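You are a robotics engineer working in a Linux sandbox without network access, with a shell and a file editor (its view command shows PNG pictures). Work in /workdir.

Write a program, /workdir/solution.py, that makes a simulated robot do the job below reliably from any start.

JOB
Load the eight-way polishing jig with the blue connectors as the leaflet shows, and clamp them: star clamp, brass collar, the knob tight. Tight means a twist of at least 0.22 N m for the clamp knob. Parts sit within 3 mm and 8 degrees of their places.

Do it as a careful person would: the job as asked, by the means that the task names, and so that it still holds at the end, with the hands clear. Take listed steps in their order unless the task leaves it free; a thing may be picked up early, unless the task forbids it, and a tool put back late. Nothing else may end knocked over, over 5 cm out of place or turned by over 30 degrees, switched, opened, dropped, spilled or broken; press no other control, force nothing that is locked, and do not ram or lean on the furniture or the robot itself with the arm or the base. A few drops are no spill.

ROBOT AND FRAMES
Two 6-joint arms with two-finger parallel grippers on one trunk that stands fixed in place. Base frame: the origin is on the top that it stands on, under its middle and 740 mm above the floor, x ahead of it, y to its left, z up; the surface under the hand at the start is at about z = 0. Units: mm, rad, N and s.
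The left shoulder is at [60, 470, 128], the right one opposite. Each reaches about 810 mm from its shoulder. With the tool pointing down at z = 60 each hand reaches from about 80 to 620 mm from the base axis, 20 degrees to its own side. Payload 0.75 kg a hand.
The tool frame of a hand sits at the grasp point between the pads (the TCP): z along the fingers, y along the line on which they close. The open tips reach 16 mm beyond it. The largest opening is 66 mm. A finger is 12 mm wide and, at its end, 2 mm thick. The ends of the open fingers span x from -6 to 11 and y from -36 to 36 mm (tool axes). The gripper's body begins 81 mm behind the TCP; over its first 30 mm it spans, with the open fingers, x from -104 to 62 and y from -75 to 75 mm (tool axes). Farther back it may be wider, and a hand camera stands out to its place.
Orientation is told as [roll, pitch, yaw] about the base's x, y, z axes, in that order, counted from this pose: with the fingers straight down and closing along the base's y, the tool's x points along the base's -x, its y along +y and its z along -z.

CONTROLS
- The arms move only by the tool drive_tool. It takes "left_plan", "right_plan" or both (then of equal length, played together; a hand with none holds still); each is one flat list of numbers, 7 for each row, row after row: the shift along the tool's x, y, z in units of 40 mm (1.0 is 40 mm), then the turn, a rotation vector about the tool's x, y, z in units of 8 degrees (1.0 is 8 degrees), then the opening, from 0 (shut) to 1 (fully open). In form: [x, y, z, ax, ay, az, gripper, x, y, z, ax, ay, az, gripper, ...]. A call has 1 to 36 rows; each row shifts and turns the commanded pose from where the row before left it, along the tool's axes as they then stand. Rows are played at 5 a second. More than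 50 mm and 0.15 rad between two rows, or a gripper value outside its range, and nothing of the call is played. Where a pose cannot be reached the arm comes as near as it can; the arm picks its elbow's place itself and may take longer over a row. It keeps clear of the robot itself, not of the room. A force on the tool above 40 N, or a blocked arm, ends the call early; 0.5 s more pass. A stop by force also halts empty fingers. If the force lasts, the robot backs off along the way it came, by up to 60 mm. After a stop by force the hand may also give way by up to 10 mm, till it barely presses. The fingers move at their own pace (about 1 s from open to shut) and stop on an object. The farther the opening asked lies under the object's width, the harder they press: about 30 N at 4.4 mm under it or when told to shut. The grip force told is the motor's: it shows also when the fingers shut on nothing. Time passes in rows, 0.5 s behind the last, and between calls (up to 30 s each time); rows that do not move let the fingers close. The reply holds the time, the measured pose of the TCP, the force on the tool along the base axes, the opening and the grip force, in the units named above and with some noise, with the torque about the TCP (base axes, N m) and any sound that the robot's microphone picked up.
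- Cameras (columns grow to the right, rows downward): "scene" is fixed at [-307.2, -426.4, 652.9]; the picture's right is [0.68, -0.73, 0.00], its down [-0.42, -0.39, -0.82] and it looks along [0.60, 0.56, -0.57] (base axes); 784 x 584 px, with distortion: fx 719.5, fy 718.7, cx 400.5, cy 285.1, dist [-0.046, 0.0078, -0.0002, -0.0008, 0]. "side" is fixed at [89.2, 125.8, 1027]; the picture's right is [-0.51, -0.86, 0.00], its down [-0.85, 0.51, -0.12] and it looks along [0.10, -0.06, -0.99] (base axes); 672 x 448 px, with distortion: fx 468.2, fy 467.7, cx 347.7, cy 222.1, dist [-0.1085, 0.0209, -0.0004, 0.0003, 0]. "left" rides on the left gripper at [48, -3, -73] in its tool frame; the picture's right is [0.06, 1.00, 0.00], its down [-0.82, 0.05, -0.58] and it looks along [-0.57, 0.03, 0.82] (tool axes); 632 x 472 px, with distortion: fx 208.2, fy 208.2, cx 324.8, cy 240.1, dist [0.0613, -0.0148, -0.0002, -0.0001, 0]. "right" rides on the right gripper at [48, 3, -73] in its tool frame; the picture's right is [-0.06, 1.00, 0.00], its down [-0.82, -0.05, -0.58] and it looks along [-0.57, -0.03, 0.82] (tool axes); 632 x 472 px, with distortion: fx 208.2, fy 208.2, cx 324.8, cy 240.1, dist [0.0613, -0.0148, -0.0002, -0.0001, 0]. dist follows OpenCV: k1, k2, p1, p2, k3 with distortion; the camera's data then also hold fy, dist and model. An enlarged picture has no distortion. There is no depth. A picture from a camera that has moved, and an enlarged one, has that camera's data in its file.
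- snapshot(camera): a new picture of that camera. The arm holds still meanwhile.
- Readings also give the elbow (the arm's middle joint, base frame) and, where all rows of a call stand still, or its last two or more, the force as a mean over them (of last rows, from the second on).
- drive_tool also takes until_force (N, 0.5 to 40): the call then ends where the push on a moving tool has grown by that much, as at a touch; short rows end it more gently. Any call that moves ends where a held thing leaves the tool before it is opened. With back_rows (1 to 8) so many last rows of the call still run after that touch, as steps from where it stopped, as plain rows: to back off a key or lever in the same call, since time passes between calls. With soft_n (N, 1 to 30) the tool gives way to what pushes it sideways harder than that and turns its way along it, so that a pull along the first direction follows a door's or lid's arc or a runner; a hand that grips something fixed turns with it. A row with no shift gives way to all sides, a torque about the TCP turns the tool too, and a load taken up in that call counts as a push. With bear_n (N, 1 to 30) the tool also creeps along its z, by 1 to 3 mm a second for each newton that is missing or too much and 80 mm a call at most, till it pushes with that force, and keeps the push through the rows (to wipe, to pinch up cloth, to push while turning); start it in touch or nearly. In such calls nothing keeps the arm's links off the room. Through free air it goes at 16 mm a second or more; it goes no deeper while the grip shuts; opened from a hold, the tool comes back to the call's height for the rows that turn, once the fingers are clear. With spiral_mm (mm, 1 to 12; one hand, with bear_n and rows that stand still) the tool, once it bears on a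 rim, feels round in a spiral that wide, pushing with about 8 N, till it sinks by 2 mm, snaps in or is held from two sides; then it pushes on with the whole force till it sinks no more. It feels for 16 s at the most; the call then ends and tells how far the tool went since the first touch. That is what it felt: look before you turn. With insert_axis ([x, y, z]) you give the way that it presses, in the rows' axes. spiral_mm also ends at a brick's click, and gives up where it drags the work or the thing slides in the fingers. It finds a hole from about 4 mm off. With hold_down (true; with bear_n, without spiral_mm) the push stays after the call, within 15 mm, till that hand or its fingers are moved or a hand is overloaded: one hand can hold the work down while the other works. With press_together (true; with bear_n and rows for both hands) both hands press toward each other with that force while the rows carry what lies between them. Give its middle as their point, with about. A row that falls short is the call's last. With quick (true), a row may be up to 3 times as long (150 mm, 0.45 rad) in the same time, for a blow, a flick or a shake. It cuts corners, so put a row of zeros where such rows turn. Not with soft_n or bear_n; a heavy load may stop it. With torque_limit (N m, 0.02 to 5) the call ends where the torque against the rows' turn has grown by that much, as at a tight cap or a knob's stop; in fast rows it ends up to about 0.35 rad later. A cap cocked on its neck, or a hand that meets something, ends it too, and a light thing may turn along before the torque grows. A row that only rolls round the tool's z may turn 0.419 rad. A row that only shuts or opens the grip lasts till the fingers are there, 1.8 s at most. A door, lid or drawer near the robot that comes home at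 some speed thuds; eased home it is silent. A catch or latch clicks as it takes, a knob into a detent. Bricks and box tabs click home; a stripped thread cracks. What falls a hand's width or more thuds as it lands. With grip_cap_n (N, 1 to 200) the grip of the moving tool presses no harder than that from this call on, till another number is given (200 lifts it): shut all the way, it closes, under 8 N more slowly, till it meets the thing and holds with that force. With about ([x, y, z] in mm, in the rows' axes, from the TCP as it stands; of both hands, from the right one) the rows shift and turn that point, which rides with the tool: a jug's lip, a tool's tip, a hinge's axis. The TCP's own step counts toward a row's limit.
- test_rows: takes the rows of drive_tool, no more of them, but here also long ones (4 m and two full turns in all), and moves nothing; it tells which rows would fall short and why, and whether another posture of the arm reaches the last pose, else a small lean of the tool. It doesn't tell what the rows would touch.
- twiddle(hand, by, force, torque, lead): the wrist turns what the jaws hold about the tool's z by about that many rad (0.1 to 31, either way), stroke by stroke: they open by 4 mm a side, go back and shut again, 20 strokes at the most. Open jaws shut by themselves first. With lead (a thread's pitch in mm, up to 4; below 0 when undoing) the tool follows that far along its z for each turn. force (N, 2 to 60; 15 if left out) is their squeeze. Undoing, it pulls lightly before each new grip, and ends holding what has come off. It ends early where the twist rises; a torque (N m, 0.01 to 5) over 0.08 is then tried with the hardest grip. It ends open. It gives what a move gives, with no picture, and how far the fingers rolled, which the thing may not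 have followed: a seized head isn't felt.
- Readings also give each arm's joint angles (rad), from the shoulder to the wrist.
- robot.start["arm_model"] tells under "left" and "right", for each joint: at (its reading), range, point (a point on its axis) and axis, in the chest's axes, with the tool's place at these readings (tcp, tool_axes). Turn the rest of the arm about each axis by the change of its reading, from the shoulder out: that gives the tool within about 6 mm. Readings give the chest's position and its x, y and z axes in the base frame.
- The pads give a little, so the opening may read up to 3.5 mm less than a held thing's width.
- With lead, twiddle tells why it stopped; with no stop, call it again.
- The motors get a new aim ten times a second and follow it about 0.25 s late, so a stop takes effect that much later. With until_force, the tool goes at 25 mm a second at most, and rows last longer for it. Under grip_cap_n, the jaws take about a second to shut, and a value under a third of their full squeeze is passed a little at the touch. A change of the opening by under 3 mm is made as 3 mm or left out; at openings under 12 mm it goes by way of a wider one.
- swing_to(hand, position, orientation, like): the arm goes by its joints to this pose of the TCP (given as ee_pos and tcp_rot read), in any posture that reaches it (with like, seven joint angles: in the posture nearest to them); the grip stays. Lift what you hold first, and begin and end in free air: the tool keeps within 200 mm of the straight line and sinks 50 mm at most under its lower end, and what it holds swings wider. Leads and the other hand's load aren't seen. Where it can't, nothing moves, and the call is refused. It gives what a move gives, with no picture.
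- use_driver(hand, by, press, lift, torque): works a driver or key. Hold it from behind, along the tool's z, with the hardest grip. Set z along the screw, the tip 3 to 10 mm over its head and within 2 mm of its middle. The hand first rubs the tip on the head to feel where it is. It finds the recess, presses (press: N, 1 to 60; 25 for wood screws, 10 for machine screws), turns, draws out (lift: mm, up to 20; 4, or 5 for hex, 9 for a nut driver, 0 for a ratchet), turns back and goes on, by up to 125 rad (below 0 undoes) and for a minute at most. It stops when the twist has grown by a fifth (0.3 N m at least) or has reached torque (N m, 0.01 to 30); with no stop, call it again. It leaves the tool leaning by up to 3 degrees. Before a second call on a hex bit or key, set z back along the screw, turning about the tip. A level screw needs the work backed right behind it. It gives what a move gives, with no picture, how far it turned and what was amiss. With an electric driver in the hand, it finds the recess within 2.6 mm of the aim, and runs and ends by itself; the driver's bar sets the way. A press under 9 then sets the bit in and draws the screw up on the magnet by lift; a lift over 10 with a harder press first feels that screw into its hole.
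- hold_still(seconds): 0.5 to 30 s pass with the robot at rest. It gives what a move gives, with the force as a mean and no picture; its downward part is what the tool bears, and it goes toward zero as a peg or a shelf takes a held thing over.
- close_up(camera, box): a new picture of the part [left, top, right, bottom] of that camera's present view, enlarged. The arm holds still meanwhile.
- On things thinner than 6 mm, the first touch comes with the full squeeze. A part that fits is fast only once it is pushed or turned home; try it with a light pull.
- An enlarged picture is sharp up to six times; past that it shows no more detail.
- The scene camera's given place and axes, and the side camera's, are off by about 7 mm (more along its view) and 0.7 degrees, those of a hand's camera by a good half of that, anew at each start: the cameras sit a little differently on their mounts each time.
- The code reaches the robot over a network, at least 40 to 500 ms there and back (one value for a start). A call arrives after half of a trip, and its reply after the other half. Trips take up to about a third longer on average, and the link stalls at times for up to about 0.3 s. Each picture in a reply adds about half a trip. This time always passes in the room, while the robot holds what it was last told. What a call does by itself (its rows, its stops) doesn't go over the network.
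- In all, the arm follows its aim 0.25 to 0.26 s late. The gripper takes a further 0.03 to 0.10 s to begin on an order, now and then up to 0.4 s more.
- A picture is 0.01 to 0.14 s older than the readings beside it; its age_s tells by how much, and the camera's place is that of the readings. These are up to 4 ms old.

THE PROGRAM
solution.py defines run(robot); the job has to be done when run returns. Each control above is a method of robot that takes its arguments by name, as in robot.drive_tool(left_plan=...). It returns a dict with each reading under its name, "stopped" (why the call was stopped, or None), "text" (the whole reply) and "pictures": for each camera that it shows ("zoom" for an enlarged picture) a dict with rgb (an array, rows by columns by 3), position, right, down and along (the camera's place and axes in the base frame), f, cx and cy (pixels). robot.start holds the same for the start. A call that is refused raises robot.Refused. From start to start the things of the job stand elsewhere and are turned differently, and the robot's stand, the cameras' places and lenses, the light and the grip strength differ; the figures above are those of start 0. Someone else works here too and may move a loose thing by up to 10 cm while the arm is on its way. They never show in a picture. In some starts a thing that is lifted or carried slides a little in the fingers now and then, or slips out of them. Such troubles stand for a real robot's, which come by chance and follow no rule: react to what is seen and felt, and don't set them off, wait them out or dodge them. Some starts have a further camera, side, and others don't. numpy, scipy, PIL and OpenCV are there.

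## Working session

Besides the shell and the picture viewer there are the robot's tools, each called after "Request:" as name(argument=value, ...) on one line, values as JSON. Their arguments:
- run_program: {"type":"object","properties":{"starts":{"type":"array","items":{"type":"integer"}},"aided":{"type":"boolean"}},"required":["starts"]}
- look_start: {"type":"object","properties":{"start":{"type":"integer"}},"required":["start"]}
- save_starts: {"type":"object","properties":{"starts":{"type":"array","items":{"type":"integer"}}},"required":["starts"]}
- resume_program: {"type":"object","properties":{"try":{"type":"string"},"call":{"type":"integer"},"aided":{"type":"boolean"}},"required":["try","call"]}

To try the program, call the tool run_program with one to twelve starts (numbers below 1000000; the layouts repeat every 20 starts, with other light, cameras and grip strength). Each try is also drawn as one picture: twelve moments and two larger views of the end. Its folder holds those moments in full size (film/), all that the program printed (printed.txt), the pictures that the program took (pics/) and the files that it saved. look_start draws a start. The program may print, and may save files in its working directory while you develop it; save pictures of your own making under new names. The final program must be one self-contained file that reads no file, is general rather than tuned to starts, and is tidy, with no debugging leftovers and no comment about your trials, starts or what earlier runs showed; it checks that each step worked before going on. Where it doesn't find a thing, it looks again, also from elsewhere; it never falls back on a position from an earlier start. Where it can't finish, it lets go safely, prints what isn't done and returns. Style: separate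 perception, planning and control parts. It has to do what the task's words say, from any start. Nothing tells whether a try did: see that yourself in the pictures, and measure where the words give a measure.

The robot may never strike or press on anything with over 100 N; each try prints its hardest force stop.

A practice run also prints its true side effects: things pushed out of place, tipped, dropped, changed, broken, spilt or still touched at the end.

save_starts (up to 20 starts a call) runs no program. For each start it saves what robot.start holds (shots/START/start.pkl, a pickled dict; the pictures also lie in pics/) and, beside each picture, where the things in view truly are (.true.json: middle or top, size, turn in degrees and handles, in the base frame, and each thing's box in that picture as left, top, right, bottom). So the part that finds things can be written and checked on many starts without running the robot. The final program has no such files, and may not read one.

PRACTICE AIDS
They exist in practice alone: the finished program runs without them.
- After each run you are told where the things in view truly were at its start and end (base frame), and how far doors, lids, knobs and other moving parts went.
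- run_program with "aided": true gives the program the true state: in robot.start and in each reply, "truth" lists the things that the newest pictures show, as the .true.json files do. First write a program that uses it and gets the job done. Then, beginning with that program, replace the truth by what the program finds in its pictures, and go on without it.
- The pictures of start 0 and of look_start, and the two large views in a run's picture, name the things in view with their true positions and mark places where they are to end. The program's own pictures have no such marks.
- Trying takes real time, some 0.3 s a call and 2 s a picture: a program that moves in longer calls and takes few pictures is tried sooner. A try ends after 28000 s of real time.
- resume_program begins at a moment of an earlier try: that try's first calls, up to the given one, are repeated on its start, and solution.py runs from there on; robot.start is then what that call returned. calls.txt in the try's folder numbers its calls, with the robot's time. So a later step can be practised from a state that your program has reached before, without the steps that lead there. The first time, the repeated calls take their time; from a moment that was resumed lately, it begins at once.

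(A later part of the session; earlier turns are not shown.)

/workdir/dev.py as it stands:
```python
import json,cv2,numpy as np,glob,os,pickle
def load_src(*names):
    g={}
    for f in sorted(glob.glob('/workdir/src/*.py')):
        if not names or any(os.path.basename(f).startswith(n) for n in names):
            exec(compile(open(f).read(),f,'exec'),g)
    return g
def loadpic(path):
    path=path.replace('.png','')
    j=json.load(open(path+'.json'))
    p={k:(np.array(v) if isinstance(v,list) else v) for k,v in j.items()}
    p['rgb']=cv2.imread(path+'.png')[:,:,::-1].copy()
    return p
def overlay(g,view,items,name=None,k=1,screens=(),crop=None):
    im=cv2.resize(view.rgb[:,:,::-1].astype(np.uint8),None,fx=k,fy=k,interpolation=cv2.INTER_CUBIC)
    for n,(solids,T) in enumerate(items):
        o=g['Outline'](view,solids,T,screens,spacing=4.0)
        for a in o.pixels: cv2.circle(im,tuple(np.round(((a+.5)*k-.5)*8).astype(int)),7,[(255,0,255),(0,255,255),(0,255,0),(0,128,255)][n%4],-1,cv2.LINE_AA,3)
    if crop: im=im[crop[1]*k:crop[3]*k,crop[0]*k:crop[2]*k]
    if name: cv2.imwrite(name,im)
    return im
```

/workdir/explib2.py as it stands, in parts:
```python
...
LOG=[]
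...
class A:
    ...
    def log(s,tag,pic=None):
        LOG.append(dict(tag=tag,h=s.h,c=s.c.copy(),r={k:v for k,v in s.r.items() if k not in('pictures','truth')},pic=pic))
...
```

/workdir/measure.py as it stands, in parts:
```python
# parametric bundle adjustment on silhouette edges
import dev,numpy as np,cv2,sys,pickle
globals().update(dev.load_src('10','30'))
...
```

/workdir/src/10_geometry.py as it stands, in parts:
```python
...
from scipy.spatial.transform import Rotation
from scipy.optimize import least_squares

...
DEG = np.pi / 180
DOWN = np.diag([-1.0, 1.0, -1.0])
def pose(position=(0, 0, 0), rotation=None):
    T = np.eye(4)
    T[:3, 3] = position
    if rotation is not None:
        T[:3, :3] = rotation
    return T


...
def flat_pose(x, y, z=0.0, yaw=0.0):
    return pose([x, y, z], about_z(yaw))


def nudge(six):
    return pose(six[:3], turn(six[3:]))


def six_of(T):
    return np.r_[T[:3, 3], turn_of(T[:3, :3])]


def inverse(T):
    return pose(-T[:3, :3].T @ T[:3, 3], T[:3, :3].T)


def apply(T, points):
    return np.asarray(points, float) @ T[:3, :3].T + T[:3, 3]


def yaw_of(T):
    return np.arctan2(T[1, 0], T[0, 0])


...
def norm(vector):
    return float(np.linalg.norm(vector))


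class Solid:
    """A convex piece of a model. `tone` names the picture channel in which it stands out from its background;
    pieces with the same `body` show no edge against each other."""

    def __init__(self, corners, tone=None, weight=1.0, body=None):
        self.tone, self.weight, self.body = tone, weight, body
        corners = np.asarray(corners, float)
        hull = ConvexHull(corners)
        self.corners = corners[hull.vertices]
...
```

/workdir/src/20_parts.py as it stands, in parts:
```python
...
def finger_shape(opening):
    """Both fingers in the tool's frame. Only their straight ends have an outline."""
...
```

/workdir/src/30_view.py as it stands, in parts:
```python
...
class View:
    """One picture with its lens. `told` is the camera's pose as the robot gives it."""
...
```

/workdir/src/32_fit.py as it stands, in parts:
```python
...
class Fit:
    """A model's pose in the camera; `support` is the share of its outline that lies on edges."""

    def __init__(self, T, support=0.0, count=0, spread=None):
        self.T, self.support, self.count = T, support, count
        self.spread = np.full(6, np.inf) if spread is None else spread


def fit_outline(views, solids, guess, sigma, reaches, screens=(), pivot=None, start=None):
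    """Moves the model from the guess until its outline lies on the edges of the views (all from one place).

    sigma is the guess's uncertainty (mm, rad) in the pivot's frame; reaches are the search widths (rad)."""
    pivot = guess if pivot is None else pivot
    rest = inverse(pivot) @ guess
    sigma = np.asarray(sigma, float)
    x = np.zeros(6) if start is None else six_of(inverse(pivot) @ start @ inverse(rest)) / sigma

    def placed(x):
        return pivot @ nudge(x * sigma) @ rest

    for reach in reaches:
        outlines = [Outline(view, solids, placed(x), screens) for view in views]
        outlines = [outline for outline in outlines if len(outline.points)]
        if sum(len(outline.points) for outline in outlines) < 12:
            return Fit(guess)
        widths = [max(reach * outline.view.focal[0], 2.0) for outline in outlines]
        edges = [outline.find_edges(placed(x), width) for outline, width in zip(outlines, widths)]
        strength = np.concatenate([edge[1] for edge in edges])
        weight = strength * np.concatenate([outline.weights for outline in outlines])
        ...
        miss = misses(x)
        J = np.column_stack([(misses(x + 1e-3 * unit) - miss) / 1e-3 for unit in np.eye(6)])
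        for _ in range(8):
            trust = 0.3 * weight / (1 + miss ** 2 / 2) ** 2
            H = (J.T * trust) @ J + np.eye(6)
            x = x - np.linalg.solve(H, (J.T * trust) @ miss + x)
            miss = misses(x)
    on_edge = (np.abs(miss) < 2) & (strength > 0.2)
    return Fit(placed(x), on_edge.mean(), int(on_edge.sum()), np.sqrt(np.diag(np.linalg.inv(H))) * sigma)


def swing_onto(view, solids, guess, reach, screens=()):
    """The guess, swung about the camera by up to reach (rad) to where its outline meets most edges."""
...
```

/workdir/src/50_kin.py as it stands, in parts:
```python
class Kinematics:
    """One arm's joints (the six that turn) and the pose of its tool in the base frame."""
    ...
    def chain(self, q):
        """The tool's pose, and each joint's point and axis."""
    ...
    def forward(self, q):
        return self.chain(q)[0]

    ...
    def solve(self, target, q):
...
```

View /workdir/pics/a.png

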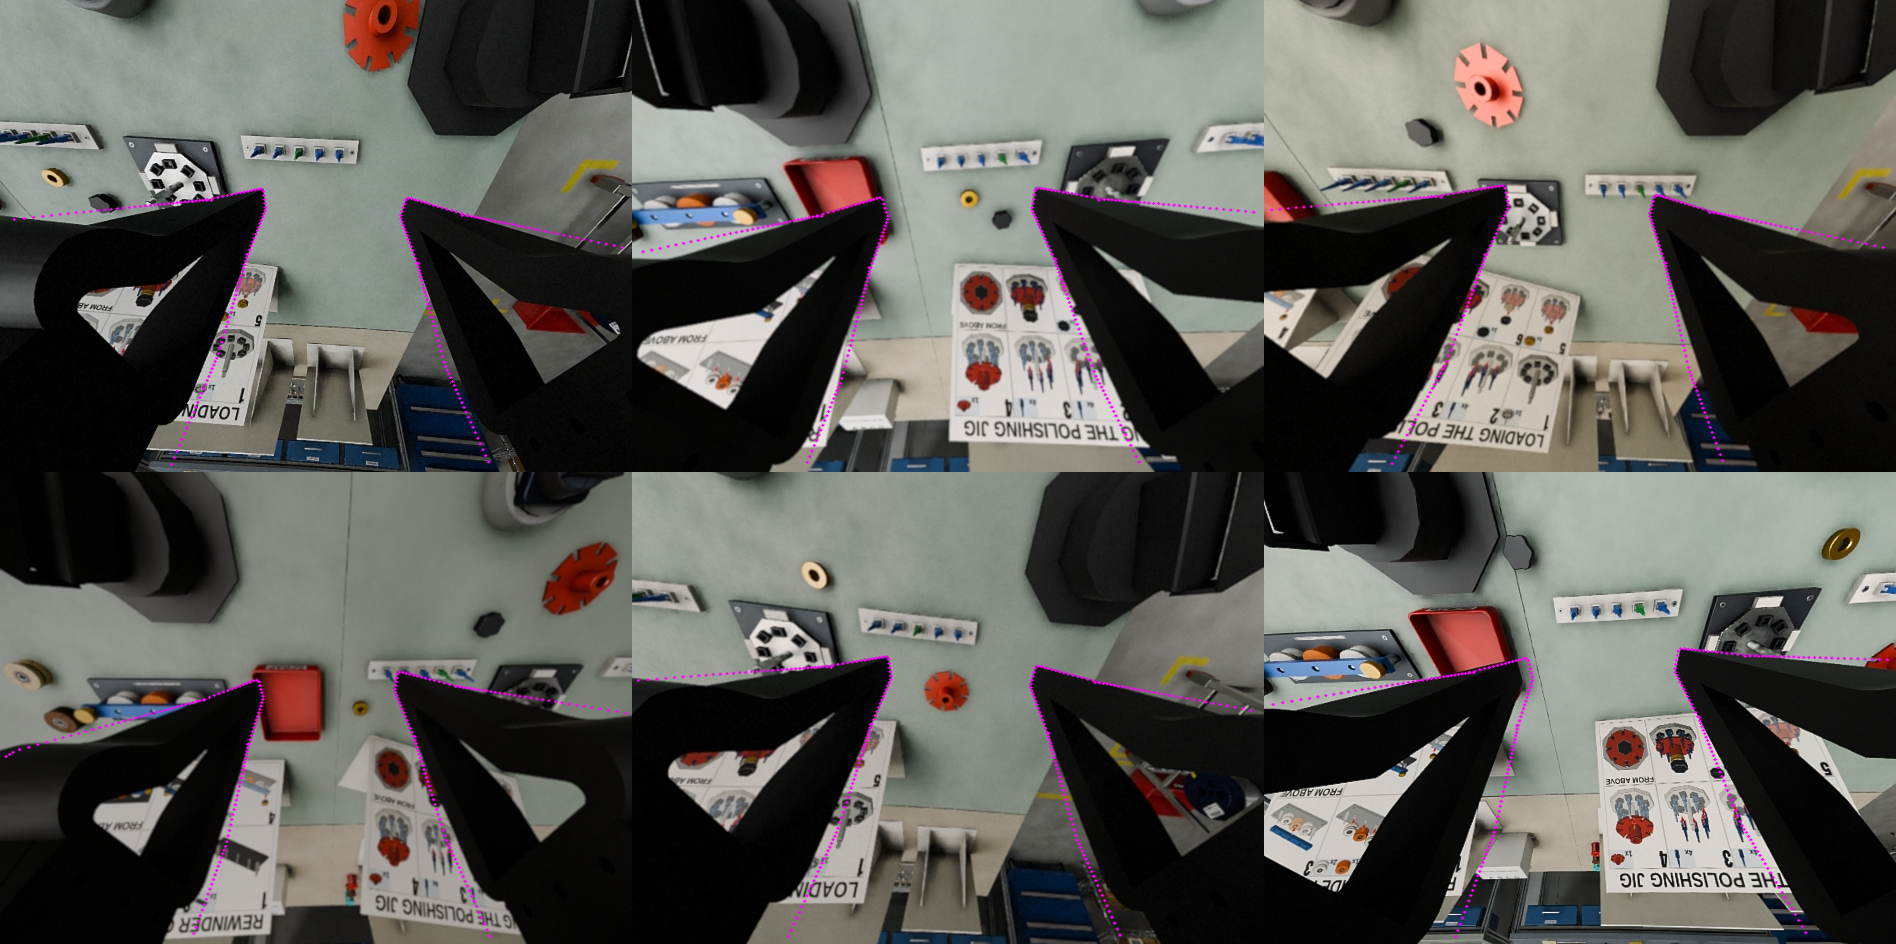

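```bash
cd /workdir && python3 - <<'E'
s=open('/workdir/src/32_fit.py').read()
s=s.replace('''    """A model's pose in the camera; `support` is the share of its outline that lies on edges."""

    def __init__(self, T, support=0.0, count=0, spread=None):
        self.T, self.support, self.count = T, support, count
        self.spread = np.full(6, np.inf) if spread is None else spread
''','''    """A model's pose in the camera; `support` is the share of its outline that lies on edges, `count` the number
    of such points."""

    def __init__(self, T, support=0.0, count=0, covariance=None):
        self.T, self.support, self.count, self.covariance = T, support, count, covariance
''').replace("np.sqrt(np.diag(np.linalg.inv(H))) * sigma)","np.linalg.inv(H) * np.outer(sigma, sigma))")
open('/workdir/src/32_fit.py','w').write(s)
E
cat > t3.py <<'E'
import dev,pickle,numpy as np,cv2,time
g=dev.load_src('10','20','30','32','50');globals().update(g)
np.set_printoptions(linewidth=200,suppress=True,precision=2)
def tool_pose(r,h): return pose(r[h+'_ee_pos'],Rotation.from_euler('xyz',r[h+'_tcp_rot']).as_matrix()@DOWN)
def mount(v,told,w):
    F=finger_shape(w);G=inverse(told);best=None
    for d in (-9,-4.5,0,4.5,9):
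        T=swing_onto(v,F,pose([0,0,d])@G,0.13)
        f=fit_outline([v],F,G,[3,3,5,.005,.005,.005],[.02,.012,.008,.005],pivot=np.eye(4),start=T)
        if best is None or f.count>best.count: best=f
    return best
D={}
for s in (21,22,25,29,32):
    am,LOG,(jx,jy)=pickle.load(open(f'runs/008_start{s}/log.pkl','rb'))
    LM={'jig':(JIG,flat_pose(jx,jy)),'L':(RACK,flat_pose(jx-65,jy+215)),'R':(RACK,flat_pose(jx-65,jy-215))}
    for h in ('left','right'):
        l=[l for l in LOG if l['tag']=='fing' and l['h']==h][0];v=View(l['pic'])
        f=mount(v,inverse(tool_pose(l['r'],h))@v.told,l['r'][h+'_gripper_width']);M=inverse(f.T);print(s,h,f.support,apply(f.T,[5,0,16.]))
        k=Kinematics(am[h],pose([0,0,128.]));E=np.eye(4);S=[]
        L=[l for l in LOG if l['tag'] in('svA','svB','rack','jig') and l['h']==h]
        L=L[2:]+L[:2]
        for n,l in enumerate(L):
            v=View(l['pic']);q=np.array(l['r'][h+'_joint angles'])[k.used];Tr=tool_pose(l['r'],h)
            scr=[(finger_shape(l['r'][h+'_gripper_width']),inverse(M),1.0)]
            names={'rack':['L' if h=='left' else 'R'],'jig':['jig']}.get(l['tag'],['jig','L' if h=='left' else 'R'])
            for nm in names:
                so,W=LM[nm];G=inverse(Tr@E@M)@W
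                T=swing_onto(v,so,G,.15 if n==0 else .06,scr)
                f=fit_outline([v],so,G,[20,20,20,.1,.1,.1],[.05,.04,.03,.02,.01,.007],scr,start=T)
                Tt=W@inverse(f.T)@inverse(M);e=six_of(inverse(Tr)@Tt)
                ok=f.support>.7 and f.count>40
                print('   ',l['tag'],nm,round(f.support,2),f.count,e/[1,1,1,DEG,DEG,DEG],np.sqrt(np.diag(f.covariance))/[1,1,1,DEG,DEG,DEG] if ok else '')
                if ok:
                    S.append((l['tag'],q,W,f.T,f.covariance,Tr))
                    if n<2: E=nudge(e)
        D[s,h]=(am[h],M,S)
pickle.dump(D,open('D.pkl','wb'))
E
python3 t3.py | head -75
```

```text
21 left 0.9659863945578231 [  4.58 -17.58  99.71]
    rack L 0.83 122 [-14.78  -5.8   -0.56   2.48   7.12   2.03] [0.12 0.46 0.39 0.81 1.27 0.15]
    rack L 0.84 143 [-6.39 -5.58  0.09  2.57  4.86  1.96] [0.3  0.41 0.3  0.55 1.86 0.07]
    jig jig 0.9 426 [-2.57 -8.27 -1.97  1.32 -2.11  2.06] [0.07 0.06 0.14 0.14 0.15 0.06]
    jig jig 0.9 418 [-9.23  1.43 -1.56 -1.69 -1.14  2.13] [0.06 0.07 0.14 0.15 0.15 0.06]
    svA jig 0.3 73 [ 18.89  -9.65 -36.    -0.78  -3.31   2.11] 
    svA L 0.0 0 [-9.19 -6.06  2.19  2.48  4.9   1.69] 
    svB jig 0.92 129 [ 3.06 -5.44 -2.36  1.99 -0.86  1.98] [0.4  1.43 1.85 0.48 0.61 0.3 ]
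    svB L 1.0 67 [-46.84  -7.42  -3.34   1.84   8.75   1.84] [0.35 0.58 2.89 2.86 2.99 0.34]
21 right 0.9225806451612903 [  0.58 -16.48  93.64]
    rack R 0.87 133 [-0.83  2.5   0.43  0.78  0.58  0.14] [0.1  0.44 0.26 0.68 1.29 0.15]
    rack R 0.83 151 [-1.78  2.46  0.32  0.79  1.09  0.26] [0.08 0.42 0.18 0.49 1.03 0.12]
    jig jig 0.92 439 [-1.04 -0.92  0.4  -0.07  0.41 -0.22] [0.06 0.06 0.12 0.13 0.11 0.05]
    jig jig 0.92 448 [-0.65  0.57  0.22 -0.87 -0.07 -0.3 ] [0.05 0.05 0.12 0.11 0.13 0.05]
    svA jig 0.84 222 [ 1.31 -1.87  0.84 -0.62  0.29 -0.43] [0.13 0.39 0.66 0.25 0.33 0.13]
    svA R 1.0 42 [-1.62  2.78  2.9   0.3   0.72 -0.67] [0.66 1.5  2.76 5.46 5.38 1.22]
    svB jig 0.77 105 [-2.65 -4.01  2.2  -0.57  1.03 -0.55] [0.57 1.46 2.07 0.54 0.62 0.29]
    svB R 0.99 74 [-1.95  7.66 -0.72  1.52  1.08 -0.19] [0.42 0.73 1.59 2.66 3.92 0.61]
22 left 0.9172413793103448 [  0.26 -16.84 104.7 ]
    rack L 0.81 117 [-13.13  -0.21   1.09   1.98   5.63  -0.48] [0.17 0.54 0.4  0.85 1.9  0.19]
    rack L 0.78 131 [-17.63  -1.09   2.25   1.77  11.27  -0.9 ] [0.08 0.42 0.32 0.56 0.93 0.08]
    jig jig 0.87 396 [-2.11 -3.26  1.52  0.62 -1.22 -0.75] [0.07 0.07 0.17 0.17 0.17 0.07]
    jig jig 0.83 376 [-4.81  0.91  1.34 -0.91 -0.51 -0.72] [0.06 0.07 0.17 0.16 0.17 0.07]
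    svA jig 0.21 63 [-25.38 -10.23  12.12   1.26   9.42   2.29] 
    svA L 0.27 27 [-23.37  -1.21   3.76   1.79  11.31  -0.73] 
    svB jig 0.31 18 [-48.53 -14.18  -6.28   0.53  11.25   1.14] 
    svB L 0.24 15 [-35.27   0.75 -10.35   1.89  12.02  -0.72] 
22 right 0.9673202614379085 [ -2.07 -16.36  93.18]
    rack R 0.6 91 [  1.7  -19.21  -1.61  -0.84  -1.54  -3.35] 
    rack R 0.68 117 [-2.63 -1.59 -1.59 -1.05  1.76 -3.44] 
    jig jig 0.93 462 [ 3.32  8.27  1.58 -1.58 -1.72 -3.35] [0.05 0.05 0.1  0.11 0.1  0.05]
    jig jig 0.95 499 [-9.12  4.41  1.91  1.89 -1.66 -3.4 ] [0.04 0.04 0.09 0.09 0.1  0.04]
    svA jig 0.87 279 [ 0.23  6.02  0.3  -0.9  -2.19 -3.14] [0.09 0.37 0.52 0.2  0.22 0.11]
    svA R 0.8 93 [-21.1   18.57   8.3    1.05   2.07  -3.55] [0.23 0.47 0.8  1.43 2.81 0.31]
    svB jig 0.33 18 [-7.16 -1.85 -6.35  1.72  0.43 -2.3 ] 
    svB R 0.95 53 [36.76 40.83  1.22  4.   -7.   -1.26] [1.   0.88 2.34 3.36 3.88 1.28]
25 left 0.9602649006622517 [ -3.91 -18.1   95.91]
    rack L 0.88 133 [-0.72 -0.49  0.39  1.87  0.12  2.67] [0.11 0.45 0.28 0.71 1.38 0.15]
    rack L 0.84 147 [-1.77 -3.34  0.13  0.85  0.91  2.39] [0.08 0.45 0.17 0.56 1.02 0.13]
    jig jig 0.84 392 [-2.01 -2.79 -0.72  1.24 -0.61  2.44] [0.06 0.08 0.15 0.17 0.17 0.07]
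    jig jig 0.8 371 [-4.16  0.5  -0.47 -0.39 -1.17  2.47] [0.07 0.07 0.16 0.17 0.17 0.07]
    svA jig 0.83 293 [ 0.32 -1.57 -0.42  1.18  0.13  2.92] [0.1  0.23 0.57 0.35 0.35 0.11]
    svA L 0.85 93 [-11.98  -5.96   9.7    0.24   2.71   3.07] [0.24 0.42 2.04 1.21 2.45 0.2 ]
    svB jig 0.77 129 [-1.77 -0.14 -4.49  1.32  1.37  3.  ] [0.87 0.58 1.53 0.74 0.6  0.38]
    svB L 0.93 53 [34.32 19.18  1.8   4.43 -5.07  4.18] [1.17 0.66 2.84 2.75 3.54 1.08]
25 right 0.8456375838926175 [  1.29 -13.46 102.82]
    rack R 0.48 71 [ 11.85 -18.23   3.1    5.25  -1.6   -0.35] 
    rack R 0.75 122 [ 9.03  1.41 -0.81 -0.7  -1.7  -1.25] [0.12 0.5  0.27 0.63 1.43 0.21]
    svA jig 0.2 46 [42.41  3.36 -7.36 -2.11 -4.89  1.08] 
    svA R 0.25 27 [-4.99  1.95 -7.22 -2.76 -1.12 -3.95] 
    svB jig 0.15 15 [ 18.7  -25.15  31.72  -5.59  -0.93  -1.55] 
    svB R 0.25 14 [14.17  3.48 -0.08 -0.45 -1.86 -3.85] 
29 left 0.993421052631579 [  0.63 -19.84  95.75]
    rack L 0.89 134 [-2.06  0.93  0.64  0.36  0.06  0.86] [0.1  0.44 0.27 0.7  1.3  0.15]
    rack L 0.85 144 [-2.72 -0.76  0.57 -0.2   0.88  0.73] [0.08 0.47 0.18 0.57 1.05 0.12]
    jig jig 0.89 415 [-2.09 -1.28  1.09 -0.38 -0.34  0.53] [0.06 0.07 0.14 0.15 0.16 0.07]
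    jig jig 0.87 396 [-2.68  0.36  0.73 -0.09  0.36  0.65] [0.06 0.07 0.14 0.16 0.16 0.07]
    svA jig 0.86 311 [ 0.66 -2.76  0.16 -0.46 -0.53  0.54] [0.1  0.2  0.5  0.34 0.34 0.1 ]
    svA L 0.87 94 [-6.53 -8.4   9.22 -1.64  1.04  0.85] [0.26 0.45 1.91 1.02 2.05 0.17]
    svB jig 0.8 111 [-0.41 -1.95 -1.09 -0.19 -0.21  0.48] [0.78 0.59 1.46 0.9  0.65 0.41]
    svB L 0.93 51 [27.87 29.47 -4.21  5.08 -4.62  2.44] [1.15 0.71 2.89 3.09 4.35 1.06]
29 right 0.9675324675324676 [ -0.45 -13.13  98.79]
    rack R 0.8 125 [-14.54   4.65   2.71   0.68   3.54   1.45] [0.1  0.42 0.35 0.68 1.24 0.12]
    rack R 0.74 134 [-18.28   4.98   3.37   0.82   9.01   1.18] [0.07 0.4  0.28 0.48 0.82 0.07]
    svA jig 0.18 36 [-45.53  -1.53  -0.47   0.82   5.91  -3.65] 
    svA R 0.22 23 [-21.02   4.09   4.07   1.07   9.08   2.7 ] 
    svB jig 0.26 26 [-38.25  -7.58   9.71  -2.57   8.37  -1.73] 
    svB R 0.26 15 [-21.35  -1.55  14.35   1.87   7.52   2.16] 
32 left 0.9735099337748344 [  2.44 -18.76  97.01]
    rack L 0.87 129 [-1.99  1.9   0.4   0.99  1.88 -2.41] [0.12 0.48 0.28 0.75 1.43 0.17]
    rack L 0.84 134 [-1.05  2.41  0.22  1.29  1.76 -2.39] [0.08 0.54 0.19 0.67 1.11 0.13]
    jig jig 0.89 406 [-0.27 -0.29  0.88  0.83  0.42 -2.64] [0.06 0.07 0.15 0.17 0.16 0.07]
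    jig jig 0.84 393 [-2.33 -1.09  0.67  0.65 -0.75 -2.53] [0.06 0.08 0.16 0.18 0.17 0.07]
    svA jig 0.83 184 [-3.5   1.    4.28  1.27  1.45 -1.98] [0.17 0.74 1.02 0.29 0.39 0.16]
    svA L 1.0 31 [-5.15  4.37  0.75  1.66  1.53 -2.24] 
```

```bash
cd /workdir && python3 - <<'E'
s=open('/workdir/src/32_fit.py').read()
a=s.index("def fit_outline");b=s.index("    for reach in reaches:")
s=s[:a]+'''def fit_outline(views, solids, guess, doubt, reaches, screens=(), start=None):
    """Moves the model from the guess until its outline lies on the edges of the views (all from one place).

    doubt is the guess's covariance in the model's frame; reaches are the search widths (rad), round by round."""
    scale = np.linalg.cholesky(doubt)
    x = np.zeros(6) if start is None else np.linalg.solve(scale, six_of(inverse(guess) @ start))

    def placed(x):
        return guess @ nudge(scale @ x)

'''+s[b:]
s=s.replace("np.linalg.inv(H) * np.outer(sigma, sigma))","scale @ np.linalg.inv(H) @ scale.T)")
open('/workdir/src/32_fit.py','w').write(s)
s=open('/workdir/src/10_geometry.py').read()
s=s.replace('''class Solid:''','''def doubt_of(shift, angle, frame=np.eye(4)):
    """The covariance of a pose that may be shifted and turned by so much about the given frame (in its own axes)."""
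    R, p = frame[:3, :3], frame[:3, 3]
    carry = np.block([[R, np.cross(p, R.T).T], [np.zeros((3, 3)), R]])
    return carry @ np.diag(np.r_[np.ones(3) * shift, np.ones(3) * angle] ** 2) @ carry.T


class Solid:''')
open('/workdir/src/10_geometry.py','w').write(s)
E
cat > src/52_calib.py <<'E'


class Calibration:
    """A Kalman filter for how far the arms truly stand from their readings, and for the places of the fixed things.

    An arm's error is an offset of each joint, a sag of shoulder and elbow with their reach, and an offset of the tool."""

    ARM_DOUBT = np.array([0.008, 0.012, 0.012, 0.03, 0.03, 0.05, 0.006, 0.006, 1, 1, 1, 0.006, 0.006, 0.006])

    def __init__(self, arms):
        self.arms = arms
        self.state, self.covariance, self.part = np.zeros(0), np.zeros((0, 0)), {}
        for hand in arms:
            self.add(hand, np.zeros(len(self.ARM_DOUBT)), self.ARM_DOUBT)

    def add(self, name, values, doubts):
        self.part[name] = slice(len(self.state), len(self.state) + len(values))
        self.state = np.r_[self.state, values]
        self.covariance = block_diag(self.covariance, np.diag(np.square(doubts)))

    def add_thing(self, name, place):
        self.add(name, [place[0, 3], place[1, 3], yaw_of(place)], [30, 30, 0.15])

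    def place(self, name, state=None):
        x, y, yaw = (self.state if state is None else state)[self.part[name]]
        return flat_pose(x, y, 0, yaw)

    def tool(self, hand, q, state=None):
        """The tool's true pose at these joint readings."""
        error = (self.state if state is None else state)[self.part[hand]]
        joints = self.arms[hand].chain(q)[1]
        sag = error[6:8] * np.linalg.norm(joints[4, :2] - joints[1:3, :2], axis=1) / 400
        return self.arms[hand].forward(q + error[:6] + np.r_[0, sag, 0, 0, 0]) @ nudge(error[8:])

    def expect(self, hand, q, name):
        """A fixed thing's pose in the tool's frame, its covariance and its derivative by the state."""
        def seen(state):
            return inverse(self.tool(hand, q, state)) @ self.place(name, state)

        T = seen(self.state)
        J = np.zeros((6, len(self.state)))
        for i in np.r_[self.part[hand], self.part[name]]:
            J[:, i] = six_of(inverse(T) @ seen(self.state + 1e-5 * np.eye(len(self.state))[i])) / 1e-5
        return T, J @ self.covariance @ J.T + doubt_of(0.5, 0.003, inverse(T)), J

    def correct(self, hand, q, name, measured, doubt):
        """Takes in a sighting: the thing's pose in the tool's frame. Returns how unexpected it was (sigmas)."""
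        T, expected_doubt, J = self.expect(hand, q, name)
        miss, weight = six_of(inverse(T) @ measured), np.linalg.inv(expected_doubt + doubt)
        gain = self.covariance @ J.T @ weight
        self.state = self.state + gain @ miss
        self.covariance = self.covariance - gain @ J @ self.covariance
        self.covariance = (self.covariance + self.covariance.T) / 2
        return np.sqrt(miss @ weight @ miss / 6)
E
sed -i 's/^from scipy.optimize import least_squares/from scipy.linalg import block_diag/' src/10_geometry.py
sed -i 's/^import dev,numpy as np,cv2,sys,pickle/import dev,numpy as np,cv2,sys,pickle\nfrom scipy.optimize import least_squares/' measure.py
cat > t3.py <<'E'
import dev,pickle,numpy as np,cv2,time
g=dev.load_src('10','20','30','32','50','52');globals().update(g)
np.set_printoptions(linewidth=200,suppress=True,precision=2)
U=np.array([1,1,1,DEG,DEG,DEG])
def tool_pose(r,h): return pose(r[h+'_ee_pos'],Rotation.from_euler('xyz',r[h+'_tcp_rot']).as_matrix()@DOWN)
def mount(v,told,w):
    F=finger_shape(w);G=inverse(told);best=None
    for d in (-9,-4.5,0,4.5,9):
        T=swing_onto(v,F,pose([0,0,d])@G,0.13)
        f=fit_outline([v],F,G,doubt_of([3,3,5],.005,told),[.02,.012,.008,.005],start=T)
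        if best is None or f.count>best.count: best=f
    return best
for s in (21,22,25,29,32):
    am,LOG,(jx,jy)=pickle.load(open(f'runs/008_start{s}/log.pkl','rb'))
    LM={'jig':(JIG,flat_pose(jx,jy)),'L':(RACK,flat_pose(jx-65,jy+215)),'R':(RACK,flat_pose(jx-65,jy-215))}
    K={h:Kinematics(am[h],pose([0,0,128.])) for h in ('left','right')};C=Calibration(K)
    for n in LM: C.add_thing(n,LM[n][1])
    for h in ('left','right'):
        l=[l for l in LOG if l['tag']=='fing' and l['h']==h][0];v=View(l['pic'])
        f=mount(v,inverse(tool_pose(l['r'],h))@v.told,l['r'][h+'_gripper_width']);M=inverse(f.T);print(s,h,round(f.support,2))
        L=[l for t in('svA','jig','svB','rack') for l in LOG if l['tag']==t and l['h']==h]
        for n,l in enumerate(L):
            v=View(l['pic']);q=np.array(l['r'][h+'_joint angles'])[K[h].used]
            scr=[(finger_shape(l['r'][h+'_gripper_width']),inverse(M),1.0)]
            names={'rack':['L' if h=='left' else 'R'],'jig':['jig']}.get(l['tag'],['jig','L' if h=='left' else 'R'])
            for nm in names:
                so=LM[nm][0];T0,P,_=C.expect(h,q,nm);G=inverse(M)@T0
                T=swing_onto(v,so,G,.15 if n==0 else .06,scr)
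                f=fit_outline([v],so,G,2*P,[.04,.03,.02,.01,.007],scr,start=T)
                ok=f.support>.7 and f.count>40
                e=six_of(inverse(T0)@M@f.T)
                z=C.correct(h,q,nm,M@f.T,4*f.covariance) if ok else 0
                print('   ',l['tag'],nm,round(f.support,2),f.count,e/U,round(z,1),(np.sqrt(np.diag(P))/U).round(1))
        print('     ',C.state[C.part[h]]*np.r_[[1000]*8,1,1,1,1000,1000,1000])
    print([C.state[C.part[n]]-np.r_[LM[n][1][:2,3],0] for n in LM])
E
python3 t3.py | head -90
```

```text
21 left 0.97
    svA jig 0.93 211 [-0.01  8.65 -5.22  1.58  1.01  2.09] 0.4 [36.8 33.7 11.   1.9  1.9  9.1]
    svA L 0.0 0 [ 0. -0. -0.  0.  0.  0.] 0 [30.6 31.2  2.8  0.5  0.7  9. ]
    jig jig 0.9 426 [-0.47  6.78 -0.62  0.65  0.54  0.17] 0.9 [10.5  5.8  4.1  0.5  0.7  0.5]
    jig jig 0.9 418 [ 2.72  0.26 -0.24  0.07 -0.75  0.05] 0.6 [1.9 2.  0.8 0.5 0.5 0.2]
    svB jig 0.92 129 [ 1.23  0.22  0.17  0.02 -0.11  0.01] 0.2 [2.1 1.9 2.3 0.3 0.3 0.2]
    svB L 1.0 67 [ 8.48 -1.    0.27 -0.05 -0.02  0.35] 0.1 [30.1 30.1  1.5  0.3  0.3  8.6]
    rack L 0.8 117 [-0.62  0.03  1.13  0.07 -0.03 -0.  ] 0.4 [1.4 1.8 1.1 0.2 0.3 0.5]
    rack L 0.57 97 [ 0.51  0.17  0.7   0.04 -0.01  0.16] 0 [0.8 0.9 0.8 0.2 0.2 0.3]
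      [  0.78   3.11  -5.28   3.06 -30.12 -30.3   -2.26  -1.04  -1.52   0.04   0.37   1.25  -4.55   0.42]
21 right 0.92
    svA jig 0.85 224 [-2.72 -0.25 -1.13 -0.44 -0.11 -0.73] 0.4 [20.  15.6 10.2  1.9  1.9  3. ]
    svA R 1.0 42 [ 5.02 -0.81  0.82 -0.08  0.08 -0.16] 0.1 [30.3 30.1  2.1  0.4  0.5  8.6]
    jig jig 0.92 443 [-3.85  2.95  1.83  0.34 -0.54  0.18] 0.9 [2.2 2.  2.4 0.4 0.5 0.4]
    jig jig 0.92 450 [ 0.97 -1.08 -0.23 -0.   -0.18  0.06] 0.4 [1.7 1.7 0.8 0.5 0.4 0.2]
    svB jig 0.79 110 [-0.57  1.24 -0.17  0.   -0.03  0.02] 0.3 [2.  1.6 2.1 0.3 0.3 0.2]
    svB R 0.97 74 [ 0.87  0.62  0.38  0.04 -0.07 -0.02] 0.3 [1.7 2.1 1.3 0.2 0.2 0.3]
    rack R 0.88 134 [-0.62 -1.05 -0.03  0.09 -0.03  0.19] 0.4 [1.1 1.4 0.9 0.2 0.2 0.3]
    rack R 0.84 152 [-0.31 -0.26 -0.09  0.11 -0.03  0.11] 0.2 [0.8 0.9 0.7 0.2 0.2 0.2]
      [-11.33  -1.42   0.5   10.82   7.02 -11.88   0.68   0.67  -1.03  -0.08   0.47  -2.64  -3.57  -0.17]
[array([ 2.79, -2.13, -0.01]), array([ 5.06, -1.56, -0.  ]), array([ 0.72, -2.27, -0.01])]
22 left 0.92
    svA jig 0.81 268 [-5.91  9.46 -1.31  1.29  0.92 -0.42] 0.4 [35.8 33.7  9.9  1.9  1.9  9.1]
    svA L 0.84 94 [ 3.56 -0.43  1.56  0.29 -0.47 -0.46] 0.3 [30.5 30.8  2.5  0.5  0.6  9. ]
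    jig jig 0.86 393 [ 0.13 -0.24 -1.02 -0.16  0.07 -0.11] 0.3 [8.2 3.1 2.2 0.4 0.5 0.4]
    jig jig 0.83 375 [ 2.45  0.5  -0.2  -0.26 -0.14  0.02] 0.6 [1.9 2.1 0.9 0.5 0.6 0.2]
    svB jig 0.88 69 [-0.12  1.36 -0.65  0.1   0.15 -0.05] 0.2 [2.1 2.2 2.2 0.3 0.3 0.2]
    svB L 0.63 40 [ 1.87  0.16  0.24  0.01 -0.15  0.03] 0 [1.7 2.  1.4 0.3 0.3 0.3]
    rack L 0.8 115 [-0.35  0.4  -0.36 -0.02 -0.02 -0.02] 0.2 [1.4 1.6 1.1 0.2 0.3 0.3]
    rack L 0.64 109 [ 0.24  0.16 -0.01 -0.02  0.01 -0.11] 0 [0.8 0.9 0.7 0.2 0.2 0.3]
      [  0.01  -0.41   5.08   6.31 -26.18   5.95   0.88   1.02  -1.     0.25   0.01   2.29  -2.57  -0.1 ]
22 right 0.97
    svA jig 0.88 279 [-0.31 -9.21 -2.99 -0.97  2.1  -2.99] 0.8 [21.6 15.6 11.9  1.9  1.9  3. ]
    svA R 0.8 93 [ 3.54 -1.62  2.39 -0.18 -0.04 -0.06] 0.4 [30.2 30.1  1.8  0.3  0.4  8.6]
    jig jig 0.93 463 [ 1.39 -0.88 -0.01  0.08  0.33  0.05] 0.5 [2.5 1.5 2.7 0.4 0.4 0.3]
    jig jig 0.95 497 [ 1.33 -1.98 -0.51 -0.06  0.26 -0.04] 0.7 [1.7 1.7 0.7 0.5 0.4 0.2]
    svB jig 0.88 44 [ 1.25  1.1   2.37  0.13 -0.23 -0.03] 0.5 [2.  1.8 2.3 0.3 0.3 0.2]
    svB R 0.7 40 [ 2.38  0.73  1.24  0.03 -0.24  0.05] 0 [1.6 1.9 1.3 0.2 0.2 0.3]
    rack R 0.84 130 [-0.24  0.06  0.13 -0.09 -0.03  0.09] 0.2 [1.4 1.7 0.9 0.2 0.2 0.3]
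    rack R 0.68 118 [ 0.58  0.27  0.15 -0.11 -0.01  0.01] 0 [0.8 0.9 0.7 0.2 0.2 0.2]
      [  8.9    2.03   0.94 -11.16 -40.92 -51.04   0.23   0.17  -1.18  -0.07   0.31   2.78  -1.62  -0.77]
[array([5.37, 0.26, 0.  ]), array([ 4.61, -0.04,  0.  ]), array([ 5.88, -0.51,  0.  ])]
25 left 0.96
    svA jig 0.83 294 [ 6.19  6.71 -2.57  1.13 -0.07  3.  ] 0.3 [34.5 33.7  7.5  1.9  1.9  9.1]
    svA L 0.83 91 [-4.89 -5.06  3.01  0.53 -0.41  2.47] 0.4 [31.2 30.9  2.9  0.6  0.7  9. ]
    jig jig 0.84 391 [-4.18  4.36 -1.03 -0.04  0.05 -0.03] 0.6 [4.2 3.4 1.5 0.4 0.6 0.5]
    jig jig 0.81 374 [ 2.66  0.69  0.1  -0.15 -0.36  0.17] 0.7 [1.8 2.4 0.9 0.5 0.6 0.2]
    svB jig 0.73 122 [-0.68 -0.59 -0.63  0.03  0.04 -0.08] 0.2 [2.  2.8 1.8 0.3 0.3 0.2]
    svB L 0.83 48 [ 0.79  0.17  0.84  0.16 -0.06 -0.13] 0.3 [1.8 2.1 1.3 0.3 0.3 0.3]
    rack L 0.9 136 [-0.85  1.    0.45  0.08 -0.    0.19] 0.5 [1.6 1.4 1.2 0.2 0.2 0.3]
    rack L 0.83 145 [ 0.09  0.48  0.17 -0.01 -0.05  0.08] 0.3 [0.8 0.9 0.7 0.2 0.2 0.2]
      [ -0.22  -3.94   0.98  17.45  -8.4  -51.29   0.28   0.64  -1.29   0.25   0.65   1.68  -2.88   0.69]
25 right 0.85
    svA jig 0.81 195 [ 37.04 -14.8  -21.65  -2.98  -1.87  -3.6 ] 1.1 [25.4 15.5 14.9  1.9  1.9  3. ]
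    svA R 0.58 59 [-1.18  0.02  1.93 -0.11 -0.09 -0.33] 0 [30.2 30.1  2.1  0.3  0.5  8.6]
    svB jig 0.83 57 [ 4.87  1.31  5.25  0.15 -0.63 -0.27] 1.0 [2.7 3.6 3.6 0.4 0.4 0.4]
    svB R 0.77 34 [ 2.62  1.15  0.06  0.03 -0.   -0.13] 0 [30.1 30.1  1.9  0.3  0.4  8.6]
    rack R 0.82 118 [-4.36  2.78  5.21 -0.05 -0.22  0.04] 0.9 [30.1 30.1  2.4  0.3  0.4  8.6]
    rack R 0.79 129 [ 0.05  0.2   0.64 -0.04  0.02  0.1 ] 0.3 [0.9 1.  0.9 0.3 0.3 0.3]
      [-11.64  -4.27   7.28  60.6  -10.04 -58.08  -1.91   1.25  -0.18  -0.83   0.32  -3.93  -0.41  -0.82]
[array([-0.03,  0.73, -0.  ]), array([ 0.95,  0.02, -0.  ]), array([-3.67,  3.16, -0.  ])]
29 left 0.99
    svA jig 0.86 310 [-1.72  0.26  1.11 -0.42  0.62  0.59] 0.2 [34.5 33.7  7.4  1.9  1.9  9.1]
    svA L 0.87 94 [ 0.38  1.69  1.89  0.29 -0.28  0.69] 0.3 [31.1 30.9  2.8  0.6  0.7  9. ]
    jig jig 0.89 415 [-2.16  1.19 -0.36 -0.06  0.06 -0.23] 0.3 [4.1 3.1 1.4 0.4 0.6 0.5]
    jig jig 0.87 395 [ 2.24 -0.08  0.11 -0.32 -0.13 -0.05] 0.6 [1.8 2.3 0.9 0.5 0.6 0.2]
    svB jig 0.8 111 [-0.3  -2.72 -0.21 -0.15 -0.07 -0.03] 0.4 [2.  2.8 1.8 0.3 0.3 0.2]
    svB L 0.71 40 [ 2.3  -0.72  0.71  0.11 -0.21 -0.07] 0 [1.8 2.1 1.3 0.3 0.3 0.3]
    rack L 0.89 135 [-0.38  0.49 -0.01  0.11 -0.02 -0.12] 0.2 [1.9 1.7 1.2 0.2 0.3 0.3]
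    rack L 0.81 138 [ 0.51 -0.17 -0.    0.01 -0.06 -0.04] 0.3 [0.9 0.9 0.7 0.2 0.2 0.2]
      [ 0.15 -0.74  1.62 -5.31 -3.22 -8.55  0.55  0.31 -1.   -0.1   0.36 -0.39 -1.9   0.13]
29 right 0.97
    svA jig 0.8 118 [-31.48  -0.01   9.09   0.78   2.01   2.49] 0.7 [25.6 15.6 15.   1.9  1.9  3. ]
    svA R 0.89 56 [ 0.89  0.37  1.44 -0.07  0.01  0.27] 0.2 [30.2 30.1  2.6  0.4  0.5  8.6]
    svB jig 0.77 131 [-2.5   1.35 -0.97  0.18  0.58  0.12] 0.4 [2.9 3.4 3.4 0.4 0.4 0.4]
    svB R 0.71 45 [ 0.49  1.29 -1.21  0.05  0.03 -0.19] 0.3 [2.  2.3 1.7 0.3 0.3 0.3]
    rack R 0.84 133 [ 0.64 -2.77 -1.37 -0.11  0.12 -0.3 ] 0.8 [1.9 1.5 1.8 0.3 0.3 0.3]
    rack R 0.61 110 [ 0.16  0.34 -0.15 -0.2   0.1  -0.13] 0 [0.9 0.9 0.8 0.3 0.3 0.3]
      [  8.41   7.07  -2.49 -34.07 -16.65  43.39  -0.42  -0.46   0.1    0.33   0.4    2.44  -0.59   0.62]
[array([ 0.57,  0.68, -0.  ]), array([0.72, 0.6 , 0.  ]), array([ 1.6 , -0.75,  0.  ])]
32 left 0.97
    svA jig 0.83 186 [-4.15  7.66 -2.85  1.04 -1.39 -2.04] 0.4 [36.7 33.7 11.   1.9  1.9  9.1]
    svA L 1.0 31 [-5.64  0.76  0.09  0.    0.03 -1.79] 0 [30.8 31.   3.1  0.5  0.7  9. ]
    jig jig 0.89 406 [ 5.22  0.55 -1.84  0.19  0.51  0.05] 0.4 [10.5  5.1  4.1  0.5  0.7  0.5]
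    jig jig 0.84 391 [ 2.49 -0.19 -0.06 -0.32 -0.15  0.05] 0.6 [1.9 2.  0.9 0.5 0.5 0.3]
    svB jig 0.88 124 [-0.24 -1.7   0.57 -0.21 -0.09  0.09] 0.3 [2.2 2.  2.4 0.3 0.3 0.2]
    svB L 0.97 68 [-0.12 -1.24 -0.1  -0.03 -0.01 -0.34] 0.0 [30.1 30.1  1.5  0.3  0.3  8.6]
    rack L 0.89 132 [-1.63  1.31 -0.4   0.07 -0.1   0.05] 0.6 [1.4 1.7 1.1 0.3 0.3 0.4]
    rack L 0.85 134 [ 0.06 -0.51  0.47  0.05 -0.04  0.06] 0.3 [0.8 0.9 0.7 0.2 0.3 0.3]
      [-0.3   1.74 -0.3  17.24  4.67 33.05 -0.96 -0.3  -1.25 -0.16  0.4   1.16 -0.29 -0.46]Exception ignored on flushing sys.stdout:
BrokenPipeError: [Errno 32] Broken pipe
```

```bash
cd /workdir && sed -i 's/^for s in (21,22,25,29,32):/import sys\nif len(sys.argv)>1: Calibration.ARM_DOUBT[8:11]=4\nfor s in (21,22,25,29,32):/' t3.py && python3 t3.py 1 | grep -E "^ +\[|jig jig"
```

```text
    jig jig 0.9 426 [-0.32  6.82 -0.9   0.63  0.51  0.2 ] 0.7 [10.9  6.5  4.1  0.5  0.7  0.5]
    jig jig 0.9 418 [-1.34 -0.79  0.06  0.04 -0.46  0.05] 0.5 [3.7 6.2 0.9 0.5 0.6 0.2]
      [  0.76   1.04  -6.37   3.38 -28.61 -29.73  -1.92  -1.25  -1.98  -0.05   1.52   1.42  -2.97   0.43]
    jig jig 0.92 442 [-3.79  2.31  1.07  0.37 -0.4   0.12] 0.7 [2.8 2.4 2.7 0.4 0.5 0.4]
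    jig jig 0.92 450 [-1.49  3.22 -0.19  0.06 -0.15  0.06] 0.4 [4.  4.1 0.8 0.5 0.4 0.2]
      [-11.19  -3.83   0.03  10.44   8.18 -11.94   1.59   0.65  -1.32  -0.13   1.23  -2.99  -2.94  -0.16]
    jig jig 0.86 394 [ 0.81 -0.56 -0.94 -0.19  0.07 -0.09] 0.3 [8.7 4.3 2.3 0.4 0.5 0.4]
    jig jig 0.83 376 [ 3.04  0.78 -0.13 -0.28 -0.12  0.02] 0.5 [3.3 6.1 0.9 0.5 0.6 0.2]
      [  0.08  -0.4    5.7    6.32 -27.31   5.24   0.61   1.13  -1.35   0.31  -0.08   2.41  -1.52  -0.09]
    jig jig 0.93 463 [ 1.33 -0.43  0.61  0.15  0.27  0.04] 0.4 [3.  1.8 3.  0.4 0.4 0.3]
    jig jig 0.95 498 [ 2.96 -4.09 -0.5  -0.06  0.26 -0.04] 0.6 [4.  4.2 0.7 0.5 0.4 0.2]
      [  8.65   0.09  -0.2  -11.23 -39.14 -50.66   0.74   0.05  -1.45  -0.05   1.37   2.61  -1.1   -0.79]
    jig jig 0.84 390 [-3.71  4.01 -1.02 -0.01  0.02 -0.04] 0.5 [5.2 4.5 1.5 0.4 0.6 0.5]
    jig jig 0.81 372 [ 0.98 -3.    0.25 -0.2  -0.32  0.18] 0.4 [3.2 6.1 0.9 0.5 0.6 0.2]
      [ -0.16  -5.31  -0.93  17.15  -6.15 -52.2    0.58  -0.    -1.65   0.31   1.71   2.55  -2.35   0.69]
      [ -9.87  -5.29   2.33  65.39  -3.93 -57.07  -1.46   0.27  -3.09  -4.57   2.13  -4.37   0.64  -0.85]
    jig jig 0.89 415 [-1.91  1.07 -0.38 -0.06  0.05 -0.23] 0.3 [5.2 4.3 1.4 0.4 0.6 0.5]
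    jig jig 0.87 396 [ 2.06 -1.41  0.15 -0.32 -0.12 -0.05] 0.4 [3.2 6.  0.9 0.5 0.6 0.2]
      [ 0.06 -1.52  0.25 -5.28 -2.24 -8.95  0.75 -0.11 -1.32 -0.14  1.05 -0.21 -1.16  0.14]
      [  6.43   3.01  -2.81 -35.05 -13.69  43.4   -0.64  -0.5    1.14   2.38   2.41   2.71  -1.16   0.62]
    jig jig 0.89 406 [ 5.16  0.25 -2.03  0.16  0.49  0.06] 0.3 [10.8  5.9  4.2  0.6  0.7  0.5]
    jig jig 0.84 393 [ 1.96  0.41 -0.02 -0.31 -0.07  0.05] 0.3 [3.7 6.1 0.9 0.6 0.6 0.3]
      [-0.08 -0.26 -1.31 17.4   5.92 33.25 -0.26 -0.53 -1.63 -0.29  1.26  0.97  0.97 -0.47]
    jig jig 0.95 492 [ 1.69 -3.94 -3.59 -0.5   1.02 -0.63] 0.9 [3.  2.6 2.9 0.5 0.6 0.4]
    jig jig 0.94 476 [ 2.65 -5.98  1.65  0.39 -0.56 -0.02] 1.2 [4.  4.1 0.8 0.5 0.4 0.2]
      [ 17.29   3.39  -3.79 -52.89   5.84   1.44  -1.82  -1.39  -1.59   1.13   3.36  -5.6    0.17  -0.06]
```

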